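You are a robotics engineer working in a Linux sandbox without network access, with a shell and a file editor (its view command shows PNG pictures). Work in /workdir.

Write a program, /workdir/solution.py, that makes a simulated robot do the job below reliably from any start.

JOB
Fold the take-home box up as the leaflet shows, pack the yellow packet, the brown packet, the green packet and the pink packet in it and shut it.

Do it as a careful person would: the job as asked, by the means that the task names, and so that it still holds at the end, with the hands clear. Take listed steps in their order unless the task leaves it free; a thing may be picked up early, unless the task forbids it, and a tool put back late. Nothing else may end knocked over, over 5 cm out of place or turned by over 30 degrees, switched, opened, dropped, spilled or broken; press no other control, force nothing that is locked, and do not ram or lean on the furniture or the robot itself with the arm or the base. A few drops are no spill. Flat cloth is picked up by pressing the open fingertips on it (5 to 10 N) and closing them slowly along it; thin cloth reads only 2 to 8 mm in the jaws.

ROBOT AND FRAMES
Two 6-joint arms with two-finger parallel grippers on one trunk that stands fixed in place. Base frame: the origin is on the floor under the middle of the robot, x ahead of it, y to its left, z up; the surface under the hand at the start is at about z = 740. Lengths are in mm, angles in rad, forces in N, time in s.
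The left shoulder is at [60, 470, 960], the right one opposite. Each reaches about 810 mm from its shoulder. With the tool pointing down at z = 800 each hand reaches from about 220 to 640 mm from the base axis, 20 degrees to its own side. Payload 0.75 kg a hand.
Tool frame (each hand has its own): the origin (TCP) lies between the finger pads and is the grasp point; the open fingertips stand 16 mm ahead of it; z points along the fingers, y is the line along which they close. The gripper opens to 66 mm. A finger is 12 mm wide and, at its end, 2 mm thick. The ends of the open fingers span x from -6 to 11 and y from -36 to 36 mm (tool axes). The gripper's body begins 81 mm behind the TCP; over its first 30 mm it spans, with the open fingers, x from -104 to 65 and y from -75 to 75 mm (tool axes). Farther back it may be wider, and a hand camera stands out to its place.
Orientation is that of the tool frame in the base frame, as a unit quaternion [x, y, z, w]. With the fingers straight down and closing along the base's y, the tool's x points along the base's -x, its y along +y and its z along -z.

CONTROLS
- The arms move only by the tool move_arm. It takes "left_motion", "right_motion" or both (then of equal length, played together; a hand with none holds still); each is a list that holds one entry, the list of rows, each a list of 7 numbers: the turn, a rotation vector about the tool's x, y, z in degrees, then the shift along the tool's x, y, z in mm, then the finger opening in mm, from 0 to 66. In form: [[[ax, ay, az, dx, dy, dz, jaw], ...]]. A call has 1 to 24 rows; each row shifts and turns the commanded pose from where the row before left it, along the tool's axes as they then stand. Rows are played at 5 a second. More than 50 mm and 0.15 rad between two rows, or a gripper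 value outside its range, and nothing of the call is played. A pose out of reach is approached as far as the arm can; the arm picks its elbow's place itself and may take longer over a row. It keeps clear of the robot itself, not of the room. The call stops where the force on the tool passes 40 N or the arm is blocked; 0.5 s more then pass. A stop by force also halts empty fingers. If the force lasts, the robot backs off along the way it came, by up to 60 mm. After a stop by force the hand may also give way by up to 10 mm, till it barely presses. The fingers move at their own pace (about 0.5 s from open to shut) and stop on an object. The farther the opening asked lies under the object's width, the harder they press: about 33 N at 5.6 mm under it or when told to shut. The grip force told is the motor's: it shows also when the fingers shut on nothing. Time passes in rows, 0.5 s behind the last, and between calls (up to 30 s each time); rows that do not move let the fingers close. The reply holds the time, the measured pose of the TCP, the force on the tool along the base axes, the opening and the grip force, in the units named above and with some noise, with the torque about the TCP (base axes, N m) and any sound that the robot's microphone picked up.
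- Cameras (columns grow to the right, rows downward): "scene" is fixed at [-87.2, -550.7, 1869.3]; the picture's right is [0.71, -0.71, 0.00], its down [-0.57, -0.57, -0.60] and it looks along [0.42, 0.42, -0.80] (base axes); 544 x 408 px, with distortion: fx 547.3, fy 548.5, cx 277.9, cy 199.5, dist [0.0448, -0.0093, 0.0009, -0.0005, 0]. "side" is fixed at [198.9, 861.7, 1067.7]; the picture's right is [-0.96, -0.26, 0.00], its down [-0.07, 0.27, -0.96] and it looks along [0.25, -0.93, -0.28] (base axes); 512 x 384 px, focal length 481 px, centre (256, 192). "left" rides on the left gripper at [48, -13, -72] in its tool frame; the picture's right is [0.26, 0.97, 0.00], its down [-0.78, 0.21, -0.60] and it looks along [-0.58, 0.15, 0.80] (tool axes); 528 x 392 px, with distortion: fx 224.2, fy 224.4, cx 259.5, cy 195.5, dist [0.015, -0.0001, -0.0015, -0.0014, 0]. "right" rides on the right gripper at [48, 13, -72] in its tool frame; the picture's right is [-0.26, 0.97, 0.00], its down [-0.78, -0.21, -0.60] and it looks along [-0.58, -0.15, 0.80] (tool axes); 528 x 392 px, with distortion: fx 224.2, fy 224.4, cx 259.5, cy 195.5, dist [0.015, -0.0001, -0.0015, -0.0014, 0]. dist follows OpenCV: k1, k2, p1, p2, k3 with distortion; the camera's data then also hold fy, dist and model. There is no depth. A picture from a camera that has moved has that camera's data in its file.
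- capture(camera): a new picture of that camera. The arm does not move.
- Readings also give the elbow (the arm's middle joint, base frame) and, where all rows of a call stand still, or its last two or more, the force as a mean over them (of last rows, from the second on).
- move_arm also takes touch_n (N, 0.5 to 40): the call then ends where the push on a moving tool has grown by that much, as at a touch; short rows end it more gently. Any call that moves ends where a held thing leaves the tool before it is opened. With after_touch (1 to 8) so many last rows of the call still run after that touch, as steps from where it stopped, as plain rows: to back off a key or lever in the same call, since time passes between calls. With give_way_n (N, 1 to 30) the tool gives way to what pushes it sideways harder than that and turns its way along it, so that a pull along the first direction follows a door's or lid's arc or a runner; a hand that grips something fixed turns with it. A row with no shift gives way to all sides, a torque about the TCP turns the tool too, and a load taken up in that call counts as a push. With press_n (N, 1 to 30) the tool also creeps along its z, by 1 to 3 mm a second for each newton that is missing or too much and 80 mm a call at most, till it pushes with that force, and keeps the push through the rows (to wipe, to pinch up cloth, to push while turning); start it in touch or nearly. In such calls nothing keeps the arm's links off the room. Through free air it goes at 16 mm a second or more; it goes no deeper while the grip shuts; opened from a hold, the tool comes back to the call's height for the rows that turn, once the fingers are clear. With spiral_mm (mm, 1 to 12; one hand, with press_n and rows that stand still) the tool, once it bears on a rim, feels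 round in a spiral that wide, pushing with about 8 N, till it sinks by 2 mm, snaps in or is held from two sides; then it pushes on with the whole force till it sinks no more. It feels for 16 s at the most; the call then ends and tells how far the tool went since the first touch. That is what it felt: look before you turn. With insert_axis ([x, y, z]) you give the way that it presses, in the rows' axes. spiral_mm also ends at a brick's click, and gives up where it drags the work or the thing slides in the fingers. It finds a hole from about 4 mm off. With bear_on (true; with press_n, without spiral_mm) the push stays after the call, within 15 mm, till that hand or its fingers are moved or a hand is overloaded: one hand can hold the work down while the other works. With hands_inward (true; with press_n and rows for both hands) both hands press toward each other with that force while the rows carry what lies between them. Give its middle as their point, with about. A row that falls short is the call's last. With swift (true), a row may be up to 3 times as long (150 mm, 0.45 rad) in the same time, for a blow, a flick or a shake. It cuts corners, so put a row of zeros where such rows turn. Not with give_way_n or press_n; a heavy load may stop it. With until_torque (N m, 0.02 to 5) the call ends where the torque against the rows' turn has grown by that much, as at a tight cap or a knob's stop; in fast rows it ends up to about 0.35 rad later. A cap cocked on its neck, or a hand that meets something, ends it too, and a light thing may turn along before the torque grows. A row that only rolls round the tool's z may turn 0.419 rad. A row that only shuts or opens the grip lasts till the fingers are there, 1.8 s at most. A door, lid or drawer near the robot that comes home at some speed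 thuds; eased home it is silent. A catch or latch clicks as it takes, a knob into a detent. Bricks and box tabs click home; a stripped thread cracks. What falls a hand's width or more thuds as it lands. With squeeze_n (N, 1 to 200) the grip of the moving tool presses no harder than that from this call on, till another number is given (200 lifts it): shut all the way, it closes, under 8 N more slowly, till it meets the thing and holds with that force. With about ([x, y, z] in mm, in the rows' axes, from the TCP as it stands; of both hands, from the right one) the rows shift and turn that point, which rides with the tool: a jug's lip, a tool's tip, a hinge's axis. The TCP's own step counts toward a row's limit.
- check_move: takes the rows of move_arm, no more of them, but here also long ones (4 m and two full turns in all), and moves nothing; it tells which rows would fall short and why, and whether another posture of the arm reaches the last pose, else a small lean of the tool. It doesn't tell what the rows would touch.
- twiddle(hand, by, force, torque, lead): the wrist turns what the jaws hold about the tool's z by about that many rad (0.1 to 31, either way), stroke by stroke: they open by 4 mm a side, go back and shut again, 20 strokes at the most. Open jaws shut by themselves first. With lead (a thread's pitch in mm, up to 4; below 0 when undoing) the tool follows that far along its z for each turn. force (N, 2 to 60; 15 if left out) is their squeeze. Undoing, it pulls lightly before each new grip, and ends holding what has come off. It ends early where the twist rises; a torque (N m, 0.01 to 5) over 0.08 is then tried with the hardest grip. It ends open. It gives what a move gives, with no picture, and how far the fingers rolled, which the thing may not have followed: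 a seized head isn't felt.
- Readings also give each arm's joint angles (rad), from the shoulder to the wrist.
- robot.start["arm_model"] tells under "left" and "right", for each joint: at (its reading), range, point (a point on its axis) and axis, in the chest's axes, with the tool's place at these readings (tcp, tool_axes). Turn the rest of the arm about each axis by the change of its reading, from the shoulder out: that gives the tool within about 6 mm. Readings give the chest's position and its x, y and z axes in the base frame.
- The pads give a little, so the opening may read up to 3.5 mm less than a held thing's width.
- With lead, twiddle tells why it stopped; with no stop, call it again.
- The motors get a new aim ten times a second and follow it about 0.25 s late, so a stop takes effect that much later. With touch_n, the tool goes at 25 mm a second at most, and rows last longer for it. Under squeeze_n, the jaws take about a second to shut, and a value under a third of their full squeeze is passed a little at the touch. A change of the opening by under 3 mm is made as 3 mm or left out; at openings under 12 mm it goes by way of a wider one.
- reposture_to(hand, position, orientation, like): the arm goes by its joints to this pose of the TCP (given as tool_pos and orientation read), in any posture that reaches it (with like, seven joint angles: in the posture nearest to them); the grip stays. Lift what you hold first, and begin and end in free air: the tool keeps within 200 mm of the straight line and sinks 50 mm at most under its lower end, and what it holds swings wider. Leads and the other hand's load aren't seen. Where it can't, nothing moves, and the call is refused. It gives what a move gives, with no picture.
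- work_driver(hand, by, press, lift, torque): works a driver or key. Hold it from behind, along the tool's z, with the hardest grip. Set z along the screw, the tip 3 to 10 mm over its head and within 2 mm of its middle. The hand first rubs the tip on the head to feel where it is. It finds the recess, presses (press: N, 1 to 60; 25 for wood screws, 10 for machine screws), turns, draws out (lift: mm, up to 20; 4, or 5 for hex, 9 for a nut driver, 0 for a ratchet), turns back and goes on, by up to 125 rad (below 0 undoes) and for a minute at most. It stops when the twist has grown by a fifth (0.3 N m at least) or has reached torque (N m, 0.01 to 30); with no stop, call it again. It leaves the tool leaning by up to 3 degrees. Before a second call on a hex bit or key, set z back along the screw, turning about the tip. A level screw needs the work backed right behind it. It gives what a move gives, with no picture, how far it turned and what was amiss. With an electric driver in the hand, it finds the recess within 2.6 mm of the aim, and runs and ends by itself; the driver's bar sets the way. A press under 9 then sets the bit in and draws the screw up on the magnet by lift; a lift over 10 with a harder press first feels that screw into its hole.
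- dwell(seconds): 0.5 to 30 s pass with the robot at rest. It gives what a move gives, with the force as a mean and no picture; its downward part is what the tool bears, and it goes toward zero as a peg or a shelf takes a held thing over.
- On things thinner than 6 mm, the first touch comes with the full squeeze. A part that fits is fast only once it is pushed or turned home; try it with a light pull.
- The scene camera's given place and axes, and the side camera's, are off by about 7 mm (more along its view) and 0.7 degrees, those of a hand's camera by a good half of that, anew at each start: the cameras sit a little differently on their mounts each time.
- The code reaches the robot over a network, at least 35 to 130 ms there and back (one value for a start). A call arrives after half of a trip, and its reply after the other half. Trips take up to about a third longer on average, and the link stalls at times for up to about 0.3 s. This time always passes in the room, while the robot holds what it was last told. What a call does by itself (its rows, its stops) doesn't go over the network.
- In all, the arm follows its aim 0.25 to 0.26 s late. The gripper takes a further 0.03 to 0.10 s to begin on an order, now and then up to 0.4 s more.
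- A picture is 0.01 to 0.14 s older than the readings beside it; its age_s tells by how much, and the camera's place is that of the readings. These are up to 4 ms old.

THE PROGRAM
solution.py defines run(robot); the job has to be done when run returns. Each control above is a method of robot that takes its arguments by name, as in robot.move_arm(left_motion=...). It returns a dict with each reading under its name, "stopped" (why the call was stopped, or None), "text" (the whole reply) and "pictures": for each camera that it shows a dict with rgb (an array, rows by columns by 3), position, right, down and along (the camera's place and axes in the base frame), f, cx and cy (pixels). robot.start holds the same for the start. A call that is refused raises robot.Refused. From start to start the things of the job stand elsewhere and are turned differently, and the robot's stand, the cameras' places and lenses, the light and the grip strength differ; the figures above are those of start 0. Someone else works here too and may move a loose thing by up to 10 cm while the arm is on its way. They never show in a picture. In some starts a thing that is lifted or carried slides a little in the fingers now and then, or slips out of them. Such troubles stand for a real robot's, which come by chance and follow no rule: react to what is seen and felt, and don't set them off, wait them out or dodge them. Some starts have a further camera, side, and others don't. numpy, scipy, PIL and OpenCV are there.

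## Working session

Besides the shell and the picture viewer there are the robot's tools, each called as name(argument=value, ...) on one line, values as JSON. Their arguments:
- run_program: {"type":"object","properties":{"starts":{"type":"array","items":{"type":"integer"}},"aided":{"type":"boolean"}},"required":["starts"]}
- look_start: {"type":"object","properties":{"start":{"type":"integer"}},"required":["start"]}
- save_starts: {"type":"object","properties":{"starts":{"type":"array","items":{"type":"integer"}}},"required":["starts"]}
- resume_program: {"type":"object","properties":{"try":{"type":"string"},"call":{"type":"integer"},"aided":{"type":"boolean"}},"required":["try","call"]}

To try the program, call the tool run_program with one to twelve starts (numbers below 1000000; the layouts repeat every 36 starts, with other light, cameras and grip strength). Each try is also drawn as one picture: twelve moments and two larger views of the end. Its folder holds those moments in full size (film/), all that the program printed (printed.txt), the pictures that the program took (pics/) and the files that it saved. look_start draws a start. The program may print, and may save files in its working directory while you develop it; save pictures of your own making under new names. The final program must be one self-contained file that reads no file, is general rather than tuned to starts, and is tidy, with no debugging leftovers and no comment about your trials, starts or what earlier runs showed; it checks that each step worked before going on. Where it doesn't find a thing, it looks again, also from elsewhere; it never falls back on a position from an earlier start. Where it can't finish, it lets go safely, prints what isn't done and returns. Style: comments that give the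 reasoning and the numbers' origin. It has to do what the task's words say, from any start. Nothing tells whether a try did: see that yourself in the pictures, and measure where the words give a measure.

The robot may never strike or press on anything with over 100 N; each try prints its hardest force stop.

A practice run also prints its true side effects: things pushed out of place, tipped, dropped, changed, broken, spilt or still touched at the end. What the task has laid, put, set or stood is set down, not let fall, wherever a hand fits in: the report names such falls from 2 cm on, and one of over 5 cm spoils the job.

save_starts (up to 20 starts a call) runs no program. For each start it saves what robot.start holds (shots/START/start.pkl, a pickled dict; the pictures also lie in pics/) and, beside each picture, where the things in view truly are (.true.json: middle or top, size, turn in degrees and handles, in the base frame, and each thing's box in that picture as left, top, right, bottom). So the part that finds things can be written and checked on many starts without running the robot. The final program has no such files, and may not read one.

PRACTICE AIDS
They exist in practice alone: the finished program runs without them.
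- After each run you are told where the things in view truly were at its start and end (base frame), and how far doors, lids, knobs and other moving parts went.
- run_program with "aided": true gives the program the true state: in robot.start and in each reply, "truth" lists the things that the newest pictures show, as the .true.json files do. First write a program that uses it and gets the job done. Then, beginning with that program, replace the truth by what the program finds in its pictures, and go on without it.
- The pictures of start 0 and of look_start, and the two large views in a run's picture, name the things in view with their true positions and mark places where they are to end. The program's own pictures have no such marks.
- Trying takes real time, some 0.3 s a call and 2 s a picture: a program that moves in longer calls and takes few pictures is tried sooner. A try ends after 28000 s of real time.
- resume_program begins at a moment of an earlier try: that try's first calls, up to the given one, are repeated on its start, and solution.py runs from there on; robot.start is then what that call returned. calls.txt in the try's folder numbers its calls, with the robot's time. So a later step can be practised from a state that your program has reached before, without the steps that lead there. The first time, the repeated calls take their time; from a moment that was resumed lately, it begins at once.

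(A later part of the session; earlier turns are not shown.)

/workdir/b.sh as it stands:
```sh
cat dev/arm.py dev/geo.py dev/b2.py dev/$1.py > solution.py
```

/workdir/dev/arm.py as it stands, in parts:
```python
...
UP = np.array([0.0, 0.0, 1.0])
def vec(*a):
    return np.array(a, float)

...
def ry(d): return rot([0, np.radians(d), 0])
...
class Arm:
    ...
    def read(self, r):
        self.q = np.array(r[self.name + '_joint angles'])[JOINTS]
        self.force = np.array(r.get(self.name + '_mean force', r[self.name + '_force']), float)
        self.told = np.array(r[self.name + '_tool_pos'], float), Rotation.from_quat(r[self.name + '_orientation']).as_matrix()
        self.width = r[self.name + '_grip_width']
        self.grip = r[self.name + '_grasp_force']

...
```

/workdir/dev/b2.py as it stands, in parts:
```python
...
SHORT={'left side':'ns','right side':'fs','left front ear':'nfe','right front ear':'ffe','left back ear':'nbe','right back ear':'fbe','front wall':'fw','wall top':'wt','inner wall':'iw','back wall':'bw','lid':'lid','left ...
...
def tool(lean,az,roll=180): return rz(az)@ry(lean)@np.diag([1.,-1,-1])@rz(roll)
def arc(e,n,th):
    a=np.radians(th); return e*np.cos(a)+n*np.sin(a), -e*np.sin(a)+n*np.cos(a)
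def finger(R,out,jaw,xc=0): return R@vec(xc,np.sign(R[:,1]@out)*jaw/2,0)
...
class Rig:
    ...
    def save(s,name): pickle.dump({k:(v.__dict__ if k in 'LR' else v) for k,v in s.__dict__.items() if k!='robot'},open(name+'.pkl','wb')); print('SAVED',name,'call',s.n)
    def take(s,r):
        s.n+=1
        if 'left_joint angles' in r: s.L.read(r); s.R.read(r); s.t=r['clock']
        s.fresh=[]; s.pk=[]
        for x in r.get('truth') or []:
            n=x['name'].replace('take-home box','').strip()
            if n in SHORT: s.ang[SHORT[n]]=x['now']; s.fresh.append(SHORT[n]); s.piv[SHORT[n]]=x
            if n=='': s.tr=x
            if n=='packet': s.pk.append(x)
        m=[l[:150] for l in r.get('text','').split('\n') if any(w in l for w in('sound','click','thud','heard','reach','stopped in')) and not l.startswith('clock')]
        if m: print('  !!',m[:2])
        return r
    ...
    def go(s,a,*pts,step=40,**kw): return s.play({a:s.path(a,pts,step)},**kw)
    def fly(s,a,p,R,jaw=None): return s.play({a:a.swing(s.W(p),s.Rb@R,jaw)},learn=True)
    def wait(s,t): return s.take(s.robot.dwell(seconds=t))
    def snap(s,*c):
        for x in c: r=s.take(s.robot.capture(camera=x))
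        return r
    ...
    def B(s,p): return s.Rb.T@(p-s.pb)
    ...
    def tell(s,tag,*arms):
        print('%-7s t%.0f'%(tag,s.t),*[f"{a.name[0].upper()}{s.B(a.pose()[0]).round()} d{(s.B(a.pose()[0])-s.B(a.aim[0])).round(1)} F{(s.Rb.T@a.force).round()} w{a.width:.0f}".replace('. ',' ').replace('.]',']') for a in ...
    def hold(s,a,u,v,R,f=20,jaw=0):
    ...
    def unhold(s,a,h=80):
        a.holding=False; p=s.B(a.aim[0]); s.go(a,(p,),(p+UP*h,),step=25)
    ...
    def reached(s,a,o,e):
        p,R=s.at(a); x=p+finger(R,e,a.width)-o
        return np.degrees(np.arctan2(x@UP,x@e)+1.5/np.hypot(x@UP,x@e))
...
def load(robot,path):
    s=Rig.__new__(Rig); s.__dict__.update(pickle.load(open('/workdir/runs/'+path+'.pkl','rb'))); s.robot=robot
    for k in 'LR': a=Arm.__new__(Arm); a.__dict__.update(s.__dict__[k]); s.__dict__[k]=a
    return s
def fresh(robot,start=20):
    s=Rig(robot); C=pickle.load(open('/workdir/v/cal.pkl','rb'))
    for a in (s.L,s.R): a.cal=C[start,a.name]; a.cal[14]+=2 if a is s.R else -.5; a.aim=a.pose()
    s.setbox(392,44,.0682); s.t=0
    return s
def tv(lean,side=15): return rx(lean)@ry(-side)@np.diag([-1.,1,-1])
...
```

```bash
cd /workdir
cat > dev/e15.py <<'E'
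def grab_front(s,u=-50,side=28):
    R=s.R; Rt=tv(0,side); p=vec(u,-83,28)
    s.fly(R,p-Rt[:,2]*70,Rt,30); s.go(R,(p,),step=20,learn=True); s.go(R,(p,Rt,0),still=2); s.go(R,(p,Rt,0,-UP*6)); R.holding=True
def lid_up(s):
    L=s.L; o=vec(0,86.5,1.5)
    def at(th):
        d,m=arc(V,UP,th); return o+d*204.5+m*20,tv(4+th*.7,10),0,m*1.3*(th>0)
    p,Rt=at(0)[:2]; s.fly(L,p+UP*60,Rt,44); s.go(L,(p,),step=20,learn=True); s.go(L,(p,Rt,0),still=2); s.tell('flap',L)
    s.go(L,*[at(t) for t in range(5,51,5)]); s.wait(1.5); s.tell('50',L)
    s.go(L,*[at(t) for t in (42,35,28)],still=0); p,Rt=at(28)[:2]; s.go(L,(p,Rt,40),still=2); s.go(L,(p-Rt[:,2]*45,)); s.tell('rest',L)
def lidpose(t):
    d,m=arc(V,UP,min(t,90)); h=vec(0,86.5,1.5)+d*43.3; d,m=arc(V,UP,t); return h+d*163.2,d,m
def hook(t,lap=18):
    c,d,m=lidpose(t); lean=np.interp(t,[20,90,180],[40,18,12]); Rt=tv(-lean,10); jaw=np.interp(t,[110,150],[66,0])
    b=min(90-lean-4,t); p=c-m*1.5-arc(V,UP,max(90-lean-4,t))[0]*lap
    return p-finger(Rt,V,jaw),Rt,jaw,m*1.5
def run(robot):
    s=load(robot,'040_start20/f'); L,R=s.L,s.R
    s.fly(L,vec(0,300,120),tv(0,10)); s.unhold(R,110); grab_front(s); lid_up(s); s.snap('scene')
    p,Rt=hook(15)[:2]; s.fly(L,p+V*55+UP*90,Rt,66); s.go(L,(p+V*25,),(p,),step=25,learn=True); s.tell('under',L)
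    s.go(L,*[hook(t) for t in range(20,93,6)]); s.wait(2); s.tell('90',L); s.snap('scene')
    s.go(L,*[hook(t)[:3] for t in (80,70,60,50,42)]); s.tell('rest',L); s.snap('scene'); s.save('g')
    s.go(L,*[hook(t) for t in range(50,111,10)]); s.tell('110',L)
    for t in (120,130): s.go(L,hook(t-5),hook(t)); s.tell(str(t),L)
    R.holding=False; p=s.B(R.aim[0]); s.go(R,(p,None,26),still=1); s.go(R,(p-s.Rb.T@R.aim[1][:,2]*35,),(p+vec(-30,-100,60),)); s.tell('R off',L); s.snap('scene'); s.save('h')
    for t in (140,150,158,164,170,175,180): s.go(L,hook(t-3),hook(t)); s.tell(str(t),L)
    p,Rt,j,f=hook(180); s.go(L,(p,Rt,j,-UP*8),still=4); s.tell('press',L); s.snap('scene')
    s.go(L,(p+UP*5,),(p+UP*80,),step=10); s.tell('free',L); s.wait(10); s.snap('scene','right','left'); s.tell('later',L)
E
sh b.sh e15
```

```text
(no output)
```

resume_program(try="040_start20", call=215, aided=true)

```text
start 20: the program ran to its end; ended at 472 s after 42 calls; force stops 0; side effects: none; picture: runs/041_start20/film.png
truly, at the start (base frame, mm): take-home box middle [392.0, 44.0, 741.0], turned 4.0 degrees; packet middle [287.0, -279.0, 752.0], turned 111.0 degrees; take-home box inside top [392.0, 46.0, 743.0], turned 4.0 degrees; packet middle [634.0, -286.0, 752.0], turned 125.0 degrees; packet middle [405.0, -251.0, 752.0], turned 139.0 degrees; packet middle [524.0, -243.0, 752.0], turned -102.0 degrees; take-home box left side middle [279.0, 36.0, 741.0], turned to 0.0 degrees (shut 90.0, open 0.0); take-home box back wall middle [385.0, 152.0, 741.0], turned to -0.0 degrees (shut 90.0, open 0.0); take-home box left back ear middle [272.0, 144.0, 741.0], turned to 0.0 degrees (shut 90.0, open 0.0); take-home box inner wall middle [403.0, -113.0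, 741.0], turned to 0.0 degrees (shut 90.0, open 0.0); take-home box front wall middle [400.0, -64.0, 741.0], turned to -0.0 degrees (shut 90.0, open 0.0); take-home box left front ear middle [287.0, -74.0, 741.0], turned to -0.0 degrees (shut 90.0, open 0.0); take-home box right side middle [505.0, 52.0, 741.0], turned to 0.0 degrees (shut 90.0, open 0.0); take-home box wall top middle [401.0, -89.0, 741.0], turned to -0.0 degrees (shut 90.0, open 0.0); take-home box right back ear middle [498.0, 159.0, 741.0], turned to 0.0 degrees (shut 90.0, open 0.0); take-home box lid middle [378.0, 255.0, 741.0], turned to 0.0 degrees (shut 90.0, open 0.0)
truly, at the end (base frame, mm): take-home box middle [395.0, -74.0, 741.0], turned 1.0 degrees; packet middle [287.0, -279.0, 752.0], turned 111.0 degrees; take-home box inside top [394.0, -72.0, 743.0], turned 1.0 degrees; packet middle [634.0, -286.0, 752.0], turned 125.0 degrees; packet middle [405.0, -251.0, 752.0], turned 139.0 degrees; packet middle [524.0, -243.0, 752.0], turned -102.0 degrees; take-home box left front ear middle [331.0, -158.0, 763.0], turned to 89.5 degrees (shut 90.0, open 0.0); take-home box left side middle [303.0, -75.0, 763.0], turned to 90.0 degrees (shut 90.0, open 0.0); take-home box wall top middle [396.0, -157.0, 785.0], turned to 84.6 degrees (shut 90.0, open 0.0); take-home box left back ear middle [326.0, 10.0, 763.0], turned to 85.2 degrees (shut 90.0, open 0.0); take-home box front wall middle [396.0, -161.0, 763.0], turned to 89.3 degrees (shut 90.0, open 0.0); take-home box inner wall middle [396.0, -154.0, 764.0], turned to 94.4 degrees (shut 90.0, open 0.0); take-home box back wall middle [393.0, 34.0, 745.0], turned to 8.9 degrees (shut 90.0, open 0.0); take-home box right back ear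 middle [461.0, 12.0, 763.0], turned to 84.9 degrees (shut 90.0, open 0.0); take-home box right side middle [486.0, -73.0, 763.0], turned to 90.1 degrees (shut 90.0, open 0.0); take-home box left lid wing middle [301.0, 125.0, 797.0], turned to 77.9 degrees (shut 90.0, open 0.0)
truly, parts that move: take-home box left side turns from 90 (shut) to 0 (open) degrees: 0 at the start, 0 to 90.1 on the way, 90 at the end; take-home box back wall turns from 90 (shut) to 0 (open) degrees: -0 at the start, -0.1 to 8.9 on the way, 8.9 at the end; take-home box left back ear turns from 90 (shut) to 0 (open) degrees: 0 at the start, 0 to 85.4 on the way, 85.2 at the end; take-home box inner wall turns from 90 (shut) to 0 (open) degrees: 0 at the start, 0 to 98.3 on the way, 94.4 at the end; take-home box front wall turns from 90 (shut) to 0 (open) degrees: -0 at the start, -0 to 90.5 on the way, 89.3 at the end; take-home box left front ear turns from 90 (shut) to 0 (open) degrees: -0 at the start, -0 to 89.5 on the way, 89.5 at the end; take-home box right side turns from 90 (shut) to 0 (open) degrees: 0 at the start, 0 to 90.1 on the way, 90.1 at the end; take-home box wall top turns from 90 (shut) to 0 (open) degrees: -0 at the start, -0 to 85.9 on the way, 84.6 at the end
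=78 fwg=87 fl=88
SAVED g call 237
110     t440 L[-13  -2 194] d[-13.1  -8.2   3.2] F[-5  9 -2] w65 box 395 -74 741 1/0 ns=90 fs=90 nbe=85 fbe=85 fw=90 wt=86 iw=95 bw=9 lid=15 nw=78
120     t441 L[-15 -17 180] d[-15.3  -8.3   1.9] F[-4 10 -2] w49 box 395 -74 741 1/0 ns=90 fs=90 nbe=85 fbe=85 fw=90 wt=86 iw=95 bw=9 lid=15 nw=78
130     t443 L[-15 -29 162] d[-14.7  -7.4   0.7] F[-1  3  0] w33 box 395 -74 741 1/0 ns=90 fs=90 nbe=85 fbe=85 fw=90 wt=86 iw=95 bw=9 lid=15 nw=78
  GAP (7.5, 'f-', 'dummy', 0)
  GAP (3.2, 'f-', 'dummy', 0)
R off   t445 L[-15 -29 162] d[-14.7  -7.5   0.7] F[-1  2  0] w33 box 395 -74 741 1/0 ns=90 fs=90 nbe=85 fbe=85 fw=89 wt=85 iw=94 bw=9 lid=15 nw=78
SAVED h call 243
  REACH left [ 393. -103.  881.] 27.9
140     t447 L[-19 -34 141] d[-18.7  -2.2  -0.4] F[ 3 -7 -1] w17 box 395 -74 741 1/0 ns=90 fs=90 nbe=85 fbe=85 fw=89 wt=85 iw=94 bw=9 lid=15 nw=78
  REACH left [ 393. -109.  859.] 46.5
150     t448 L[-51  22 136] d[-51.2  60.2  17 ] F[ 3 -6 -2] w0 box 395 -74 741 1/0 ns=90 fs=90 nbe=85 fbe=85 fw=89 wt=85 iw=94 bw=9 lid=15 nw=78
  REACH left [ 394. -119.  841.] 87.6
158     t450 L[-18 -48 138] d[-18.2  -0.8  37.7] F[-0  2  2] w0 box 395 -74 741 1/0 ns=90 fs=90 nbe=85 fbe=85 fw=89 wt=85 iw=94 bw=9 lid=15 nw=78
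  REACH left [ 394. -124.  826.] 121.1
164     t451 L[-17 -53 142] d[-17.1  -0.6  56.1] F[ 1  0 -1] w0 box 395 -74 741 1/0 ns=90 fs=90 nbe=85 fbe=85 fw=89 wt=85 iw=94 bw=9 lid=15 nw=78
  REACH left [ 394. -127.  811.] 51.5
170     t452 L[-23 -43 145] d[-22.6  13.1  73.6] F[ 4 -8 -1] w0 box 395 -74 741 1/0 ns=90 fs=90 nbe=85 fbe=85 fw=89 wt=85 iw=94 bw=9 lid=15 nw=78
  REACH left [ 394. -129.  799.] 117.4
175     t454 L[-15 -60 138] d[-14.8  -2.5  78.6] F[0 1 1] w0 box 395 -74 741 1/0 ns=90 fs=90 nbe=85 fbe=85 fw=89 wt=85 iw=94 bw=9 lid=15 nw=78
  REACH left [ 394. -130.  786.] 130.8
180     t455 L[-13 -65 141] d[-13   -6.1  94.3] F[-0  1  2] w0 box 395 -74 741 1/0 ns=90 fs=90 nbe=85 fbe=85 fw=89 wt=85 iw=94 bw=9 lid=15 nw=78
  REACH left [ 394. -130.  786.] 76.3
press   t456 L[-15 -62 142] d[-15.4  -3.8  95.5] F[ 1 -2 -2] w0 box 395 -74 741 1/0 ns=90 fs=90 nbe=85 fbe=85 fw=89 wt=85 iw=94 bw=9 lid=15 nw=78
  REACH left [ 394. -130.  866.] 135.8
free    t461 L[-59  20 138] d[-59   79.2  11.9] F[ 2 -3 -2] w0 box 395 -74 741 1/0 ns=90 fs=90 nbe=85 fbe=85 fw=89 wt=85 iw=94 bw=9 lid=15 nw=78
later   t472 L[-59  21 138] d[-59.2  79.6  11.6] F[ 2 -4 -1] w0 box 395 -74 741 1/0 ns=90 fs=90 nfe=90 nbe=85 fbe=85 fw=89 wt=85 iw=94 bw=9 nw=78
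```

```bash
cd /workdir; head -14 runs/041_start20/printed.txt | cut -c1-200 | sed 's/ns=90 fs=90//; s/nbe=85 fbe=85//'
```

```text
flap    t415 L[  1 290  23] d[ 0.9 -0.5  1.4] F[ 1  1 12] w2 box 394 -71 742 0/0  nbe=85 fw=90 wt=85 iw=95 nw=78 fwg=87 fl=94
50      t420 L[  1 205 173] d[1.4 2.4 2 ] F[-3  9  0] w2 box 394 -71 741 0/0  nbe=85 fw=90 wt=86 iw=95 lid=17 nw=78 fwg=87 fl=77
rest    t424 L[ -8 239 156] d[-0  -1.2  0.6] F[-1  1 -3] w40 box 394 -71 741 0/0  nbe=85 fw=90 wt=86 iw=95 lid=3 nw=78 fwg=87 fl=84
under   t430 L[  6 260  60] d[ 6.4 11.2 -2.1] F[-3 14  5] w66 box 396 -74 741 -1/0  nbe=85 fw=90 wt=86 iw=95 lid=4 nw=78 fwg=87 fl=84
90      t436 L[-13  43 203] d[-12.7  -8.9   3.3] F[-4  6 -1] w65 box 394 -74 741 1/0   fw=90 wt=86 iw=95 bw=9 lid=15 nw=78
rest    t438 L[ -7 195 144] d[-6.5 -7.7  1.6] F[ 4 -4 -2] w65 box 394 -74 741 1/0  nbe=85 fw=90 wt=86 iw=95 lid=15 nw=78 fwg=87 fl=88
SAVED g call 237
110     t440 L[-13  -2 194] d[-13.1  -8.2   3.2] F[-5  9 -2] w65 box 395 -74 741 1/0   fw=90 wt=86 iw=95 bw=9 lid=15 nw=78
120     t441 L[-15 -17 180] d[-15.3  -8.3   1.9] F[-4 10 -2] w49 box 395 -74 741 1/0   fw=90 wt=86 iw=95 bw=9 lid=15 nw=78
130     t443 L[-15 -29 162] d[-14.7  -7.4   0.7] F[-1  3  0] w33 box 395 -74 741 1/0   fw=90 wt=86 iw=95 bw=9 lid=15 nw=78
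  GAP (7.5, 'f-', 'dummy', 0)
  GAP (3.2, 'f-', 'dummy', 0)
R off   t445 L[-15 -29 162] d[-14.7  -7.5   0.7] F[-1  2  0] w33 box 395 -74 741 1/0   fw=89 wt=85 iw=94 bw=9 lid=15 nw=78
SAVED h call 243
```

```bash
cd /workdir; python3 - <<'E'
s=open('dev/b2.py').read()
s=s.replace("        m=[l[:150]","        if 'lid' in s.fresh and 'bw' not in s.fresh and s.tr: x=s.B(np.array(s.piv['lid']['pivot'])); s.ang['bw']=np.degrees(np.arctan2(x[2]-1.5,x[1]-86.5)); s.fresh.append('bw')\n        m=[l[:150]")
s=s.replace("if k in s.fresh and abs(s.ang[k])>=1))","if k in s.fresh and abs(s.ang[k])>=1 and k in getattr(s,'show',SHORT.values())))")
open('dev/b2.py','w').write(s)
s=open('dev/e15.py').read()
s=s[:s.index('def hook')]+'''def hook(t,lap=35):
    c,d,m=lidpose(t); Rt=tool(42,90); g,n=arc(V,UP,max(62,t)); p=c-m*1.5-g*lap
    return p-n*5*abs(Rt[:,0]@n),Rt,0,m*(1.4 if t<90 else 2)
def run(robot):
    s=load(robot,'040_start20/f'); L,R=s.L,s.R; s.show=('bw','lid','nw','fwg','fl','nbe','fbe')
    s.fly(L,vec(0,300,120),tv(0,10)); s.unhold(R,110); grab_front(s); lid_up(s); s.snap('scene'); s.tell('rest')
    p,Rt=hook(12)[:2]; s.fly(L,p+V*70+UP*90,Rt,0); s.go(L,(p+V*40+UP*3,),(p+V*5,),step=25,learn=True); s.tell('under',L); s.save('g0')
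    s.go(L,*[hook(t) for t in range(14,40,4)]); s.tell('38',L)
    s.go(L,*[hook(t) for t in range(44,93,6)]); s.wait(2); s.tell('90',L); s.snap('scene')
    s.go(L,*[hook(t)[:3] for t in (80,70,60,50,42)]); s.tell('rest',L); s.snap('scene'); s.save('g')
    s.go(L,*[hook(t) for t in range(50,111,10)]); s.tell('110',L)
    for t in (120,130): s.go(L,hook(t-5),hook(t)); s.tell(str(t),L)
    R.holding=False; p=s.B(R.aim[0]); s.go(R,(p,None,26),still=1); s.go(R,(p-s.Rb.T@R.aim[1][:,2]*35,),(p+vec(-30,-120,60),)); s.tell('R off',L); s.snap('scene'); s.save('h')
    for t in (140,150,158,164,170,175,180): s.go(L,hook(t-3),hook(t)); s.tell(str(t),L)
    p,Rt,j,f=hook(180); s.go(L,(p,Rt,j,-UP*8),still=4); s.tell('press',L); s.snap('scene')
    s.go(L,(p+UP*5,),(p+UP*80,),step=10); s.tell('free',L); s.wait(10); s.snap('scene','right','left'); s.tell('later',L)
'''
open('dev/e15.py','w').write(s)
E
sh b.sh e15
```

```text
(no output)
```

resume_program(try="040_start20", call=215, aided=true)

```text
start 20: the program ran to its end; ended at 471 s after 43 calls; force stops 0; side effects: take home box lid is still touched; picture: runs/042_start20/film.png
truly, at the start (base frame, mm): take-home box middle [392.0, 44.0, 741.0], turned 4.0 degrees; packet middle [287.0, -279.0, 752.0], turned 111.0 degrees; take-home box inside top [392.0, 46.0, 743.0], turned 4.0 degrees; packet middle [634.0, -286.0, 752.0], turned 125.0 degrees; packet middle [405.0, -251.0, 752.0], turned 139.0 degrees; packet middle [524.0, -243.0, 752.0], turned -102.0 degrees; take-home box left side middle [279.0, 36.0, 741.0], turned to 0.0 degrees (shut 90.0, open 0.0); take-home box back wall middle [385.0, 152.0, 741.0], turned to -0.0 degrees (shut 90.0, open 0.0); take-home box left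 back ear middle [272.0, 144.0, 741.0], turned to 0.0 degrees (shut 90.0, open 0.0); take-home box inner wall middle [403.0, -113.0, 741.0], turned to 0.0 degrees (shut 90.0, open 0.0); take-home box front wall middle [400.0, -64.0, 741.0], turned to -0.0 degrees (shut 90.0, open 0.0); take-home box left front ear middle [287.0, -74.0, 741.0], turned to -0.0 degrees (shut 90.0, open 0.0); take-home box right side middle [505.0, 52.0, 741.0], turned to 0.0 degrees (shut 90.0, open 0.0); take-home box wall top middle [401.0, -89.0, 741.0], turned to -0.0 degrees (shut 90.0, open 0.0); take-home box right back ear middle [498.0, 159.0, 741.0], turned to 0.0 degrees (shut 90.0, open 0.0); take-home box lid middle [378.0, 255.0, 741.0], turned to 0.0 degrees (shut 90.0, open 0.0)
truly, at the end (base frame, mm): take-home box middle [377.0, -171.0, 741.0], turned -16.0 degrees; packet middle [282.0, -294.0, 752.0], turned 120.0 degrees; take-home box inside top [377.0, -170.0, 743.0], turned -16.0 degrees; packet middle [634.0, -286.0, 752.0], turned 125.0 degrees; packet middle [394.0, -283.0, 752.0], turned 164.0 degrees; packet middle [524.0, -243.0, 752.0], turned -102.0 degrees; take-home box lid middle [396.0, -103.0, 855.0], turned to 50.2 degrees (shut 90.0, open 0.0); take-home box lid flap middle [382.0, -152.0, 923.0], turned to 81.8 degrees (shut 90.0, open 0.0); take-home box wall top middle [354.0, -252.0, 785.0], turned to 84.4 degrees (shut 90.0, open 0.0); take-home box front wall middle [353.0, -255.0, 763.0], turned to 89.3 degrees (shut 90.0, open 0.0); take-home box inner wall middle [355.0, -248.0, 764.0], turned to 94.6 degrees (shut 90.0, open 0.0); take-home box right lid wing middle [476.0, -143.0, 850.0], turned to 87.2 degrees (shut 90.0, open 0.0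); take-home box left lid wing middle [296.0, -83.0, 854.0], turned to 28.2 degrees (shut 90.0, open 0.0); take-home box back wall middle [403.0, -79.0, 761.0], turned to 64.5 degrees (shut 90.0, open 0.0); take-home box right back ear middle [464.0, -109.0, 763.0], turned to 87.8 degrees (shut 90.0, open 0.0); take-home box left back ear middle [335.0, -72.0, 763.0], turned to 87.2 degrees (shut 90.0, open 0.0)
truly, parts that move: take-home box left side turns from 90 (shut) to 0 (open) degrees: 0 at the start, 0 to 90 on the way, 88.7 at the end; take-home box back wall turns from 90 (shut) to 0 (open) degrees: -0 at the start, -0.1 to 90.8 on the way, 64.5 at the end; take-home box left back ear turns from 90 (shut) to 0 (open) degrees: 0 at the start, 0 to 95.3 on the way, 87.2 at the end; take-home box inner wall turns from 90 (shut) to 0 (open) degrees: 0 at the start, 0 to 95.4 on the way, 94.6 at the end; take-home box front wall turns from 90 (shut) to 0 (open) degrees: -0 at the start, -0 to 90.4 on the way, 89.3 at the end; take-home box left front ear turns from 90 (shut) to 0 (open) degrees: -0 at the start, -0 to -0 on the way, -0 at the end; take-home box right side turns from 90 (shut) to 0 (open) degrees: 0 at the start, 0 to 90.1 on the way, 90 at the end; take-home box wall top turns from 90 (shut) to 0 (open) degrees: -0 at the start, -0 to 85.3 on the way, 84.4 at the end
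35 lid=19 nw=78 fwg=87 fl=76
rest    t424 L[-10 238 155] d[-2  -1.5 -0.7] F[ 0  1 -3] w40 box 395 -72 741 0/0 nbe=85 bw=9 lid=4 nw=78 fwg=87 fl=83
rest    t424 box 395 -72 741 0/0 nbe=85 bw=9 lid=4 nw=78 fwg=87 fl=83
under   t431 L[ -0 279  11] d[-0.3 -2.8  0.9] F[-3  1  3] w0 box 394 -72 741 0/0 nbe=85 bw=9 lid=4 nw=78 fwg=87 fl=83
SAVED g0 call 232
38      t433 L[ -0 240  94] d[-0.1  2.2  0.1] F[-0  2 -4] w0 box 394 -72 742 0/0 nbe=85 bw=26 lid=14 nw=78 fwg=87 fl=83
90      t438 L[  3  88 173] d[3.1 1  0 ] F[-3  4  0] w0 box 394 -72 742 0/1 nbe=88 bw=75 lid=20 nw=78 fwg=87 fl=83
rest    t440 L[  3 230 105] d[ 3   0.8 -0.4] F[ 0 -0  2] w0 box 394 -72 742 0/0 nbe=86 fbe=85 bw=34 lid=8 nw=78 fwg=87 fl=83
SAVED g call 238
110     t442 L[  2  48 167] d[2.1 1.4 0.1] F[-3  5  1] w0 box 394 -72 742 0/0 fbe=90 bw=90 lid=18 nw=78 fwg=87 fl=83
120     t444 L[  3  28 158] d[3.1 2.5 0.6] F[-4  4  2] w0 box 394 -72 742 0/0 fbe=90 bw=91 lid=27 nw=78 fwg=87 fl=83
130     t445 L[  8  11 148] d[8.2 5  3.2] F[-4  7  4] w0 box 398 -75 742 -3/0 fbe=90 bw=91 lid=34 nw=59 fwg=87 fl=83
R off   t448 L[  5   8 144] d[4.6 2.4 0 ] F[-2  4  1] w0 box 390 -94 741 -12/0 nbe=90 fbe=90 bw=91 lid=29 nw=62 fwg=87 fl=83
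SAVED h call 244
140     t449 L[  2  -8 129] d[2.1 2.6 0.9] F[-4  6  2] w0 box 390 -96 741 -12/0 nbe=90 fbe=90 bw=91 lid=39 nw=62 fwg=87 fl=83
150     t450 L[  4 -22 115] d[3.7 1.2 4.4] F[-4  7  5] w0 box 390 -106 741 -12/0 nbe=90 fbe=90 bw=91 lid=45 nw=61 fwg=87 fl=83
158     t451 L[  6 -31 107] d[ 5.6 -0.3 11.3] F[-4  7  9] w0 box 390 -120 741 -12/0 nbe=94 fbe=93 bw=91 lid=46 nw=56 fwg=87 fl=83
164     t452 L[  5 -35  93] d[5.5 0.3 9.3] F[-3  5  7] w0 box 390 -123 741 -12/0 nbe=94 fbe=94 bw=91 lid=55 nw=39 fwg=88 fl=83
170     t454 L[  4 -39  79] d[ 4.2 -0.1  8.2] F[-4  5  5] w0 box 390 -123 741 -12/0 nbe=95 fbe=95 bw=91 lid=65 nw=22 fwg=88 fl=83
175     t455 L[  4 -39  65] d[3.8 1.5 4.7] F[-3  4  5] w0 box 390 -123 741 -12/0 nbe=94 fbe=94 bw=91 lid=77 nw=5 fwg=88 fl=83
180     t456 L[  6 -43  64] d[ 5.8 -1  14.5] F[-6  7 12] w0 box 392 -126 741 -12/0 nbe=93 fbe=93 bw=91 lid=77 nw=5 fwg=88 fl=83
press   t458 L[  5 -43  64] d[ 5.1 -1.4 14.2] F[ 1 -1 18] w0 box 392 -126 741 -12/0 nbe=90 fbe=90 bw=90 lid=77 nw=5 fwg=88 fl=82
free    t460 L[  4 -40 130] d[3.7 1.9 0.1] F[-1 -1 -2] w0 box 377 -171 741 -16/0 nbe=87 fbe=88 bw=65 lid=50 nw=28 fwg=87 fl=82
later   t471 L[  6 -40 136] d[5.6 1.3 6.6] F[ 1 -1 -2] w0 box 377 -171 741 -16/0 nbe=87 fbe=88 bw=64 lid=50 nw=28 fwg=87 fl=82
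```

```bash
cd /workdir
cat >> dev/b2.py <<'E'
def refold(s,a,o,e,L,R,top,T=5,th0=60):
    def wp(th,x=0):
        d,m=arc(e,UP,th); return (o+d*(L-9)-m*1.5-finger(R,e,16),R,16,m*x)
    p=wp(th0)[0]; s.fly(a,p+e*6+UP*50,R,16); s.go(a,(p+e*6,),step=20,learn=True); x=T
    s.go(a,*[wp(t,T*np.clip((t-80)/60,0,1)) for t in np.r_[np.arange(th0,top-14,15),top-12,top-6,top]],still=1)
    for k in range(6):
        th=s.reached(a,o,e)
        if th>top-2: break
        x+=min(5,(top-th)*.6); s.go(a,wp(top,x),still=1)
    s.wait(2); s.tell('over %.0f'%s.reached(a,o,e),a)
    off=finger(R,e,16); s.go(a,*[(o+arc(e,UP,t)[0]*(L-2)-off,) for t in np.linspace(top,85,4)],(o+e*10+UP*70-off,)); s.tell('rest',a)
def grab_side(s,v=-40):
    R=s.R; Rt=tool(40,-90); p=vec(-91.5,v,30)
    s.fly(R,p+UP*60,Rt,30); s.go(R,(p,),step=20,learn=True); s.go(R,(p,Rt,0),still=2); s.go(R,(p,Rt,0,-UP*10)); R.holding=True
def lid_up(s,top=42):
    L=s.L; o=vec(0,86.5,1.5)
    def at(th):
        d,m=arc(V,UP,th); return o+d*204.5+m*20,tv(7+th*1.1,10),0,m*1.3*(th>0)
    p,Rt=at(0)[:2]; s.fly(L,p+UP*60,Rt,44); s.go(L,(p,),step=20,learn=True); s.go(L,(p,Rt,0),still=2); s.tell('flap',L)
    s.go(L,*[at(t) for t in np.linspace(0,top,9)[1:]]); s.wait(1.5); s.tell('top',L)
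    s.go(L,*[at(t) for t in np.linspace(top,18,4)[1:]],still=0); p,Rt=at(18)[:2]; s.go(L,(p,Rt,40),still=2); s.go(L,(p-Rt[:,2]*45,)); s.tell('rest',L)
def lidpose(t):
    d,m=arc(V,UP,min(t,90)); h=vec(0,86.5,1.5)+d*43.3; d,m=arc(V,UP,t); return h+d*163.2,d,m
def hook(t,lap=35):
    c,d,m=lidpose(t); Rt=tool(42,90); g,n=arc(V,UP,max(62,t)); p=c-m*1.5-g*lap
    return p-n*5*abs(Rt[:,0]@n),Rt,0,m*(1.4 if t<90 else 2)
E
cat > dev/e15.py <<'E'
def run(robot):
    s=load(robot,'040_start20/f'); L,R=s.L,s.R; s.show=('bw','lid','nw','fwg','fl','nbe','fbe')
    refold(s,L,vec(-86.8,240,1.5),-U,34.2,ry(-7)@tool(15,90),154)
    s.fly(L,vec(0,300,120),tv(0,10)); s.unhold(R,110); grab_side(s); lid_up(s); s.snap('scene'); s.tell('rest')
    p,Rt=hook(12)[:2]; s.fly(L,p+V*70+UP*90,Rt,0); s.go(L,(p+V*40+UP*3,),(p+V*5,),step=25,learn=True); s.tell('under',L); s.save('g0')
    s.go(L,*[hook(t) for t in range(14,40,4)]); s.tell('38',L)
    s.go(L,*[hook(t) for t in range(44,111,6)]); s.wait(2); s.tell('110',L); s.snap('scene')
    s.go(L,*[hook(t)[:3] for t in (95,80,70,60,50)]); s.tell('rest',L); s.snap('scene'); s.save('g')
    s.go(L,*[hook(t) for t in range(50,111,10)]); s.tell('110',L)
    for t in (120,130,140,148): s.go(L,hook(t-5),hook(t)); s.tell(str(t),L)
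    s.snap('scene'); s.save('h')
    R.holding=False; p=s.B(R.aim[0]); s.go(R,(p,None,16),still=1); s.go(R,(p+vec(0,-25,25),),(p+vec(-30,-120,60),)); s.tell('R off',L); s.snap('scene')
    for t in (158,164,170,175,180): s.go(L,hook(t-3),hook(t)); s.tell(str(t),L)
    p,Rt,j,f=hook(180); s.go(L,(p,Rt,j,-UP*8),still=4); s.tell('press',L); s.snap('scene'); s.save('i')
    s.go(L,(p+UP*5,),(p+UP*20,),step=10); s.tell('free',L); s.wait(10); s.snap('scene','right','left'); s.tell('later',L)
E
sh b.sh e15
```

```text
(no output)
```

resume_program(try="040_start20", call=215, aided=true)

```text
start 20: the program ran to its end; ended at 485 s after 49 calls; force stops 0; side effects: take home box lid is still touched; picture: runs/043_start20/film.png
truly, at the start (base frame, mm): take-home box middle [392.0, 44.0, 741.0], turned 4.0 degrees; packet middle [287.0, -279.0, 752.0], turned 111.0 degrees; take-home box inside top [392.0, 46.0, 743.0], turned 4.0 degrees; packet middle [634.0, -286.0, 752.0], turned 125.0 degrees; packet middle [405.0, -251.0, 752.0], turned 139.0 degrees; packet middle [524.0, -243.0, 752.0], turned -102.0 degrees; take-home box left side middle [279.0, 36.0, 741.0], turned to 0.0 degrees (shut 90.0, open 0.0); take-home box back wall middle [385.0, 152.0, 741.0], turned to -0.0 degrees (shut 90.0, open 0.0); take-home box left back ear middle [272.0, 144.0, 741.0], turned to 0.0 degrees (shut 90.0, open 0.0); take-home box inner wall middle [403.0, -113.0, 741.0], turned to 0.0 degrees (shut 90.0, open 0.0); take-home box front wall middle [400.0, -64.0, 741.0], turned to -0.0 degrees (shut 90.0, open 0.0); take-home box left front ear middle [287.0, -74.0, 741.0], turned to -0.0 degrees (shut 90.0, open 0.0); take-home box right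 side middle [505.0, 52.0, 741.0], turned to 0.0 degrees (shut 90.0, open 0.0); take-home box wall top middle [401.0, -89.0, 741.0], turned to -0.0 degrees (shut 90.0, open 0.0); take-home box right back ear middle [498.0, 159.0, 741.0], turned to 0.0 degrees (shut 90.0, open 0.0); take-home box lid middle [378.0, 255.0, 741.0], turned to 0.0 degrees (shut 90.0, open 0.0)
truly, at the end (base frame, mm): take-home box middle [395.0, -77.0, 741.0], turned 1.0 degrees; packet middle [287.0, -279.0, 752.0], turned 111.0 degrees; packet middle [634.0, -286.0, 752.0], turned 125.0 degrees; packet middle [405.0, -251.0, 752.0], turned 139.0 degrees; packet middle [524.0, -243.0, 752.0], turned -102.0 degrees; take-home box lid middle [395.0, -67.0, 802.0], turned to 81.4 degrees (shut 90.0, open 0.0); take-home box lid flap middle [396.0, -149.0, 803.0], turned to 95.0 degrees (shut 90.0, open 0.0); take-home box wall top middle [396.0, -160.0, 785.0], turned to 85.6 degrees (shut 90.0, open 0.0); take-home box inner wall middle [396.0, -157.0, 764.0], turned to 93.5 degrees (shut 90.0, open 0.0); take-home box front wall middle [396.0, -164.0, 763.0], turned to 89.3 degrees (shut 90.0, open 0.0); take-home box left lid wing middle [308.0, -74.0, 787.0], turned to 89.3 degrees (shut 90.0, open 0.0); take-home box right lid wing middle [482.0, -72.0, 787.0], turned to 87.6 degrees (shut 90.0, open 0.0); take-home box left side middle [303.0, -78.0, 763.0], turned to 89.9 degrees (shut 90.0, open 0.0); take-home box right side middle [486.0, -76.0, 763.0], turned to 90.0 degrees (shut 90.0, open 0.0); take-home box back wall middle [394.0, 11.0, 763.0], turned to 85.9 degrees (shut 90.0, open 0.0); take-home box left back ear middle [327.0, 6.0, 763.0], turned to 89.3 degrees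 (shut 90.0, open 0.0)
truly, parts that move: take-home box left side turns from 90 (shut) to 0 (open) degrees: 0 at the start, 0 to 90 on the way, 89.9 at the end; take-home box back wall turns from 90 (shut) to 0 (open) degrees: -0 at the start, -0.1 to 90.6 on the way, 85.9 at the end; take-home box left back ear turns from 90 (shut) to 0 (open) degrees: 0 at the start, 0 to 90.1 on the way, 89.3 at the end; take-home box inner wall turns from 90 (shut) to 0 (open) degrees: 0 at the start, 0 to 94 on the way, 93.5 at the end; take-home box front wall turns from 90 (shut) to 0 (open) degrees: -0 at the start, -0 to 89.3 on the way, 89.3 at the end; take-home box left front ear turns from 90 (shut) to 0 (open) degrees: -0 at the start, -0 to -0 on the way, -0 at the end; take-home box right side turns from 90 (shut) to 0 (open) degrees: 0 at the start, 0 to 90.1 on the way, 90 at the end; take-home box wall top turns from 90 (shut) to 0 (open) degrees: -0 at the start, -0 to 85.6 on the way, 85.6 at the end
l=97
rest    t438 L[ -9 254 126] d[-1.5 -1.2  2.3] F[-0  1 -2] w40 box 394 -69 742 0/0 nbe=85 bw=8 lid=-1 nw=89 fwg=87 fl=96
rest    t438 box 394 -69 742 0/0 nbe=85 bw=8 lid=-1 nw=89 fwg=87 fl=96
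under   t445 L[  2 287   8] d[ 1.9  5.6 -1.5] F[-3  9  4] w0 box 395 -70 742 0/0 nbe=85 bw=8 lid=-2 nw=89 fwg=87 fl=96
SAVED g0 call 237
38      t447 L[ -3 234  95] d[-2.8 -3.8  1.2] F[-0  1 -3] w0 box 396 -72 742 -1/0 nbe=85 bw=30 lid=10 nw=89 fwg=87 fl=96
110     t453 L[ -6  42 169] d[-5.6 -4.2  2 ] F[-3  5  1] w0 box 396 -72 742 -1/0 nbe=90 bw=91 lid=20 nw=89 fwg=87 fl=96
rest    t455 L[ -3 204 125] d[-2.8 -4.2 -0.5] F[2 0 2] w0 box 396 -72 742 -1/0 nbe=86 fbe=86 bw=44 lid=7 nw=89 fwg=87 fl=96
SAVED g call 243
110     t457 L[ -6  42 168] d[-6.3 -4.6  1.9] F[-3  6  2] w0 box 396 -72 742 -1/0 nbe=90 fbe=90 bw=91 lid=20 nw=89 fwg=87 fl=96
120     t458 L[ -6  21 158] d[-5.6 -3.8  0.8] F[-4  6  1] w0 box 395 -72 741 -1/0 nbe=90 fbe=90 bw=91 lid=30 nw=89 fwg=87 fl=96
130     t460 L[ -7   2 145] d[-6.9 -3.5  0.3] F[-3  5  1] w0 box 395 -72 742 -1/0 nbe=90 fbe=90 bw=91 lid=39 nw=89 fwg=87 fl=96
140     t461 L[ -6 -14 129] d[-6.5 -3.2  0 ] F[-3  6  1] w0 box 395 -72 741 -1/0 nbe=90 bw=91 lid=49 nw=89 fwg=87 fl=96
148     t462 L[ -6 -23 115] d[-5.8 -2   0.7] F[-5  6  1] w0 box 395 -72 742 -1/0 nbe=90 bw=91 lid=57 nw=89 fwg=88 fl=96
SAVED h call 249
R off   t465 L[ -5 -24 116] d[-4.9 -2.9  1.2] F[-2  4  1] w0 box 396 -74 741 1/0 nbe=90 fbe=90 bw=91 lid=56 nw=89 fwg=88 fl=96
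158     t466 L[ -6 -35  98] d[-5.7 -3.5  2.5] F[-3  5  2] w0 box 395 -75 741 1/0 nbe=90 fbe=90 bw=91 lid=66 nw=89 fwg=88 fl=96
164     t467 L[ -5 -39  85] d[-5.1 -3   1.8] F[-3  7  2] w0 box 395 -76 741 1/0 nbe=90 fbe=90 bw=91 lid=72 nw=89 fwg=88 fl=96
170     t468 L[ -5 -42  72] d[-5.3 -2.8  1.1] F[-3  4  3] w0 box 395 -76 741 1/0 nbe=90 fbe=90 bw=91 lid=78 nw=89 fwg=88 fl=96
175     t470 L[ -5 -43  61] d[-5.3 -2.3  0.4] F[-3  5  2] w0 box 395 -76 741 1/0 nbe=90 fbe=90 bw=91 lid=84 nw=89 fwg=88 fl=96
180     t471 L[ -5 -44  51] d[-4.9 -2.3  1 ] F[-4  6  3] w0 box 394 -76 741 1/0 nbe=90 fbe=90 bw=91 lid=89 nw=89 fwg=88 fl=96
press   t472 L[ -5 -41  45] d[-5.4  0.9 -4.6] F[ 1 -1  8] w0 box 394 -75 741 1/0 nbe=90 fbe=90 bw=90 lid=93 nw=89 fwg=88 fl=95
SAVED i call 259
free    t474 L[ -4 -44  71] d[-3.9 -2.1  1.5] F[-0  2 -1] w0 box 395 -77 741 1/0 nbe=89 bw=87 lid=83 nw=89 fwg=88 fl=95
later   t484 L[ -3 -46  78] d[-2.6 -4.4  8.8] F[ 0 -0 -2] w0 box 395 -77 741 1/0 nbe=89 bw=86 lid=81 nw=89 fwg=88 fl=95
```

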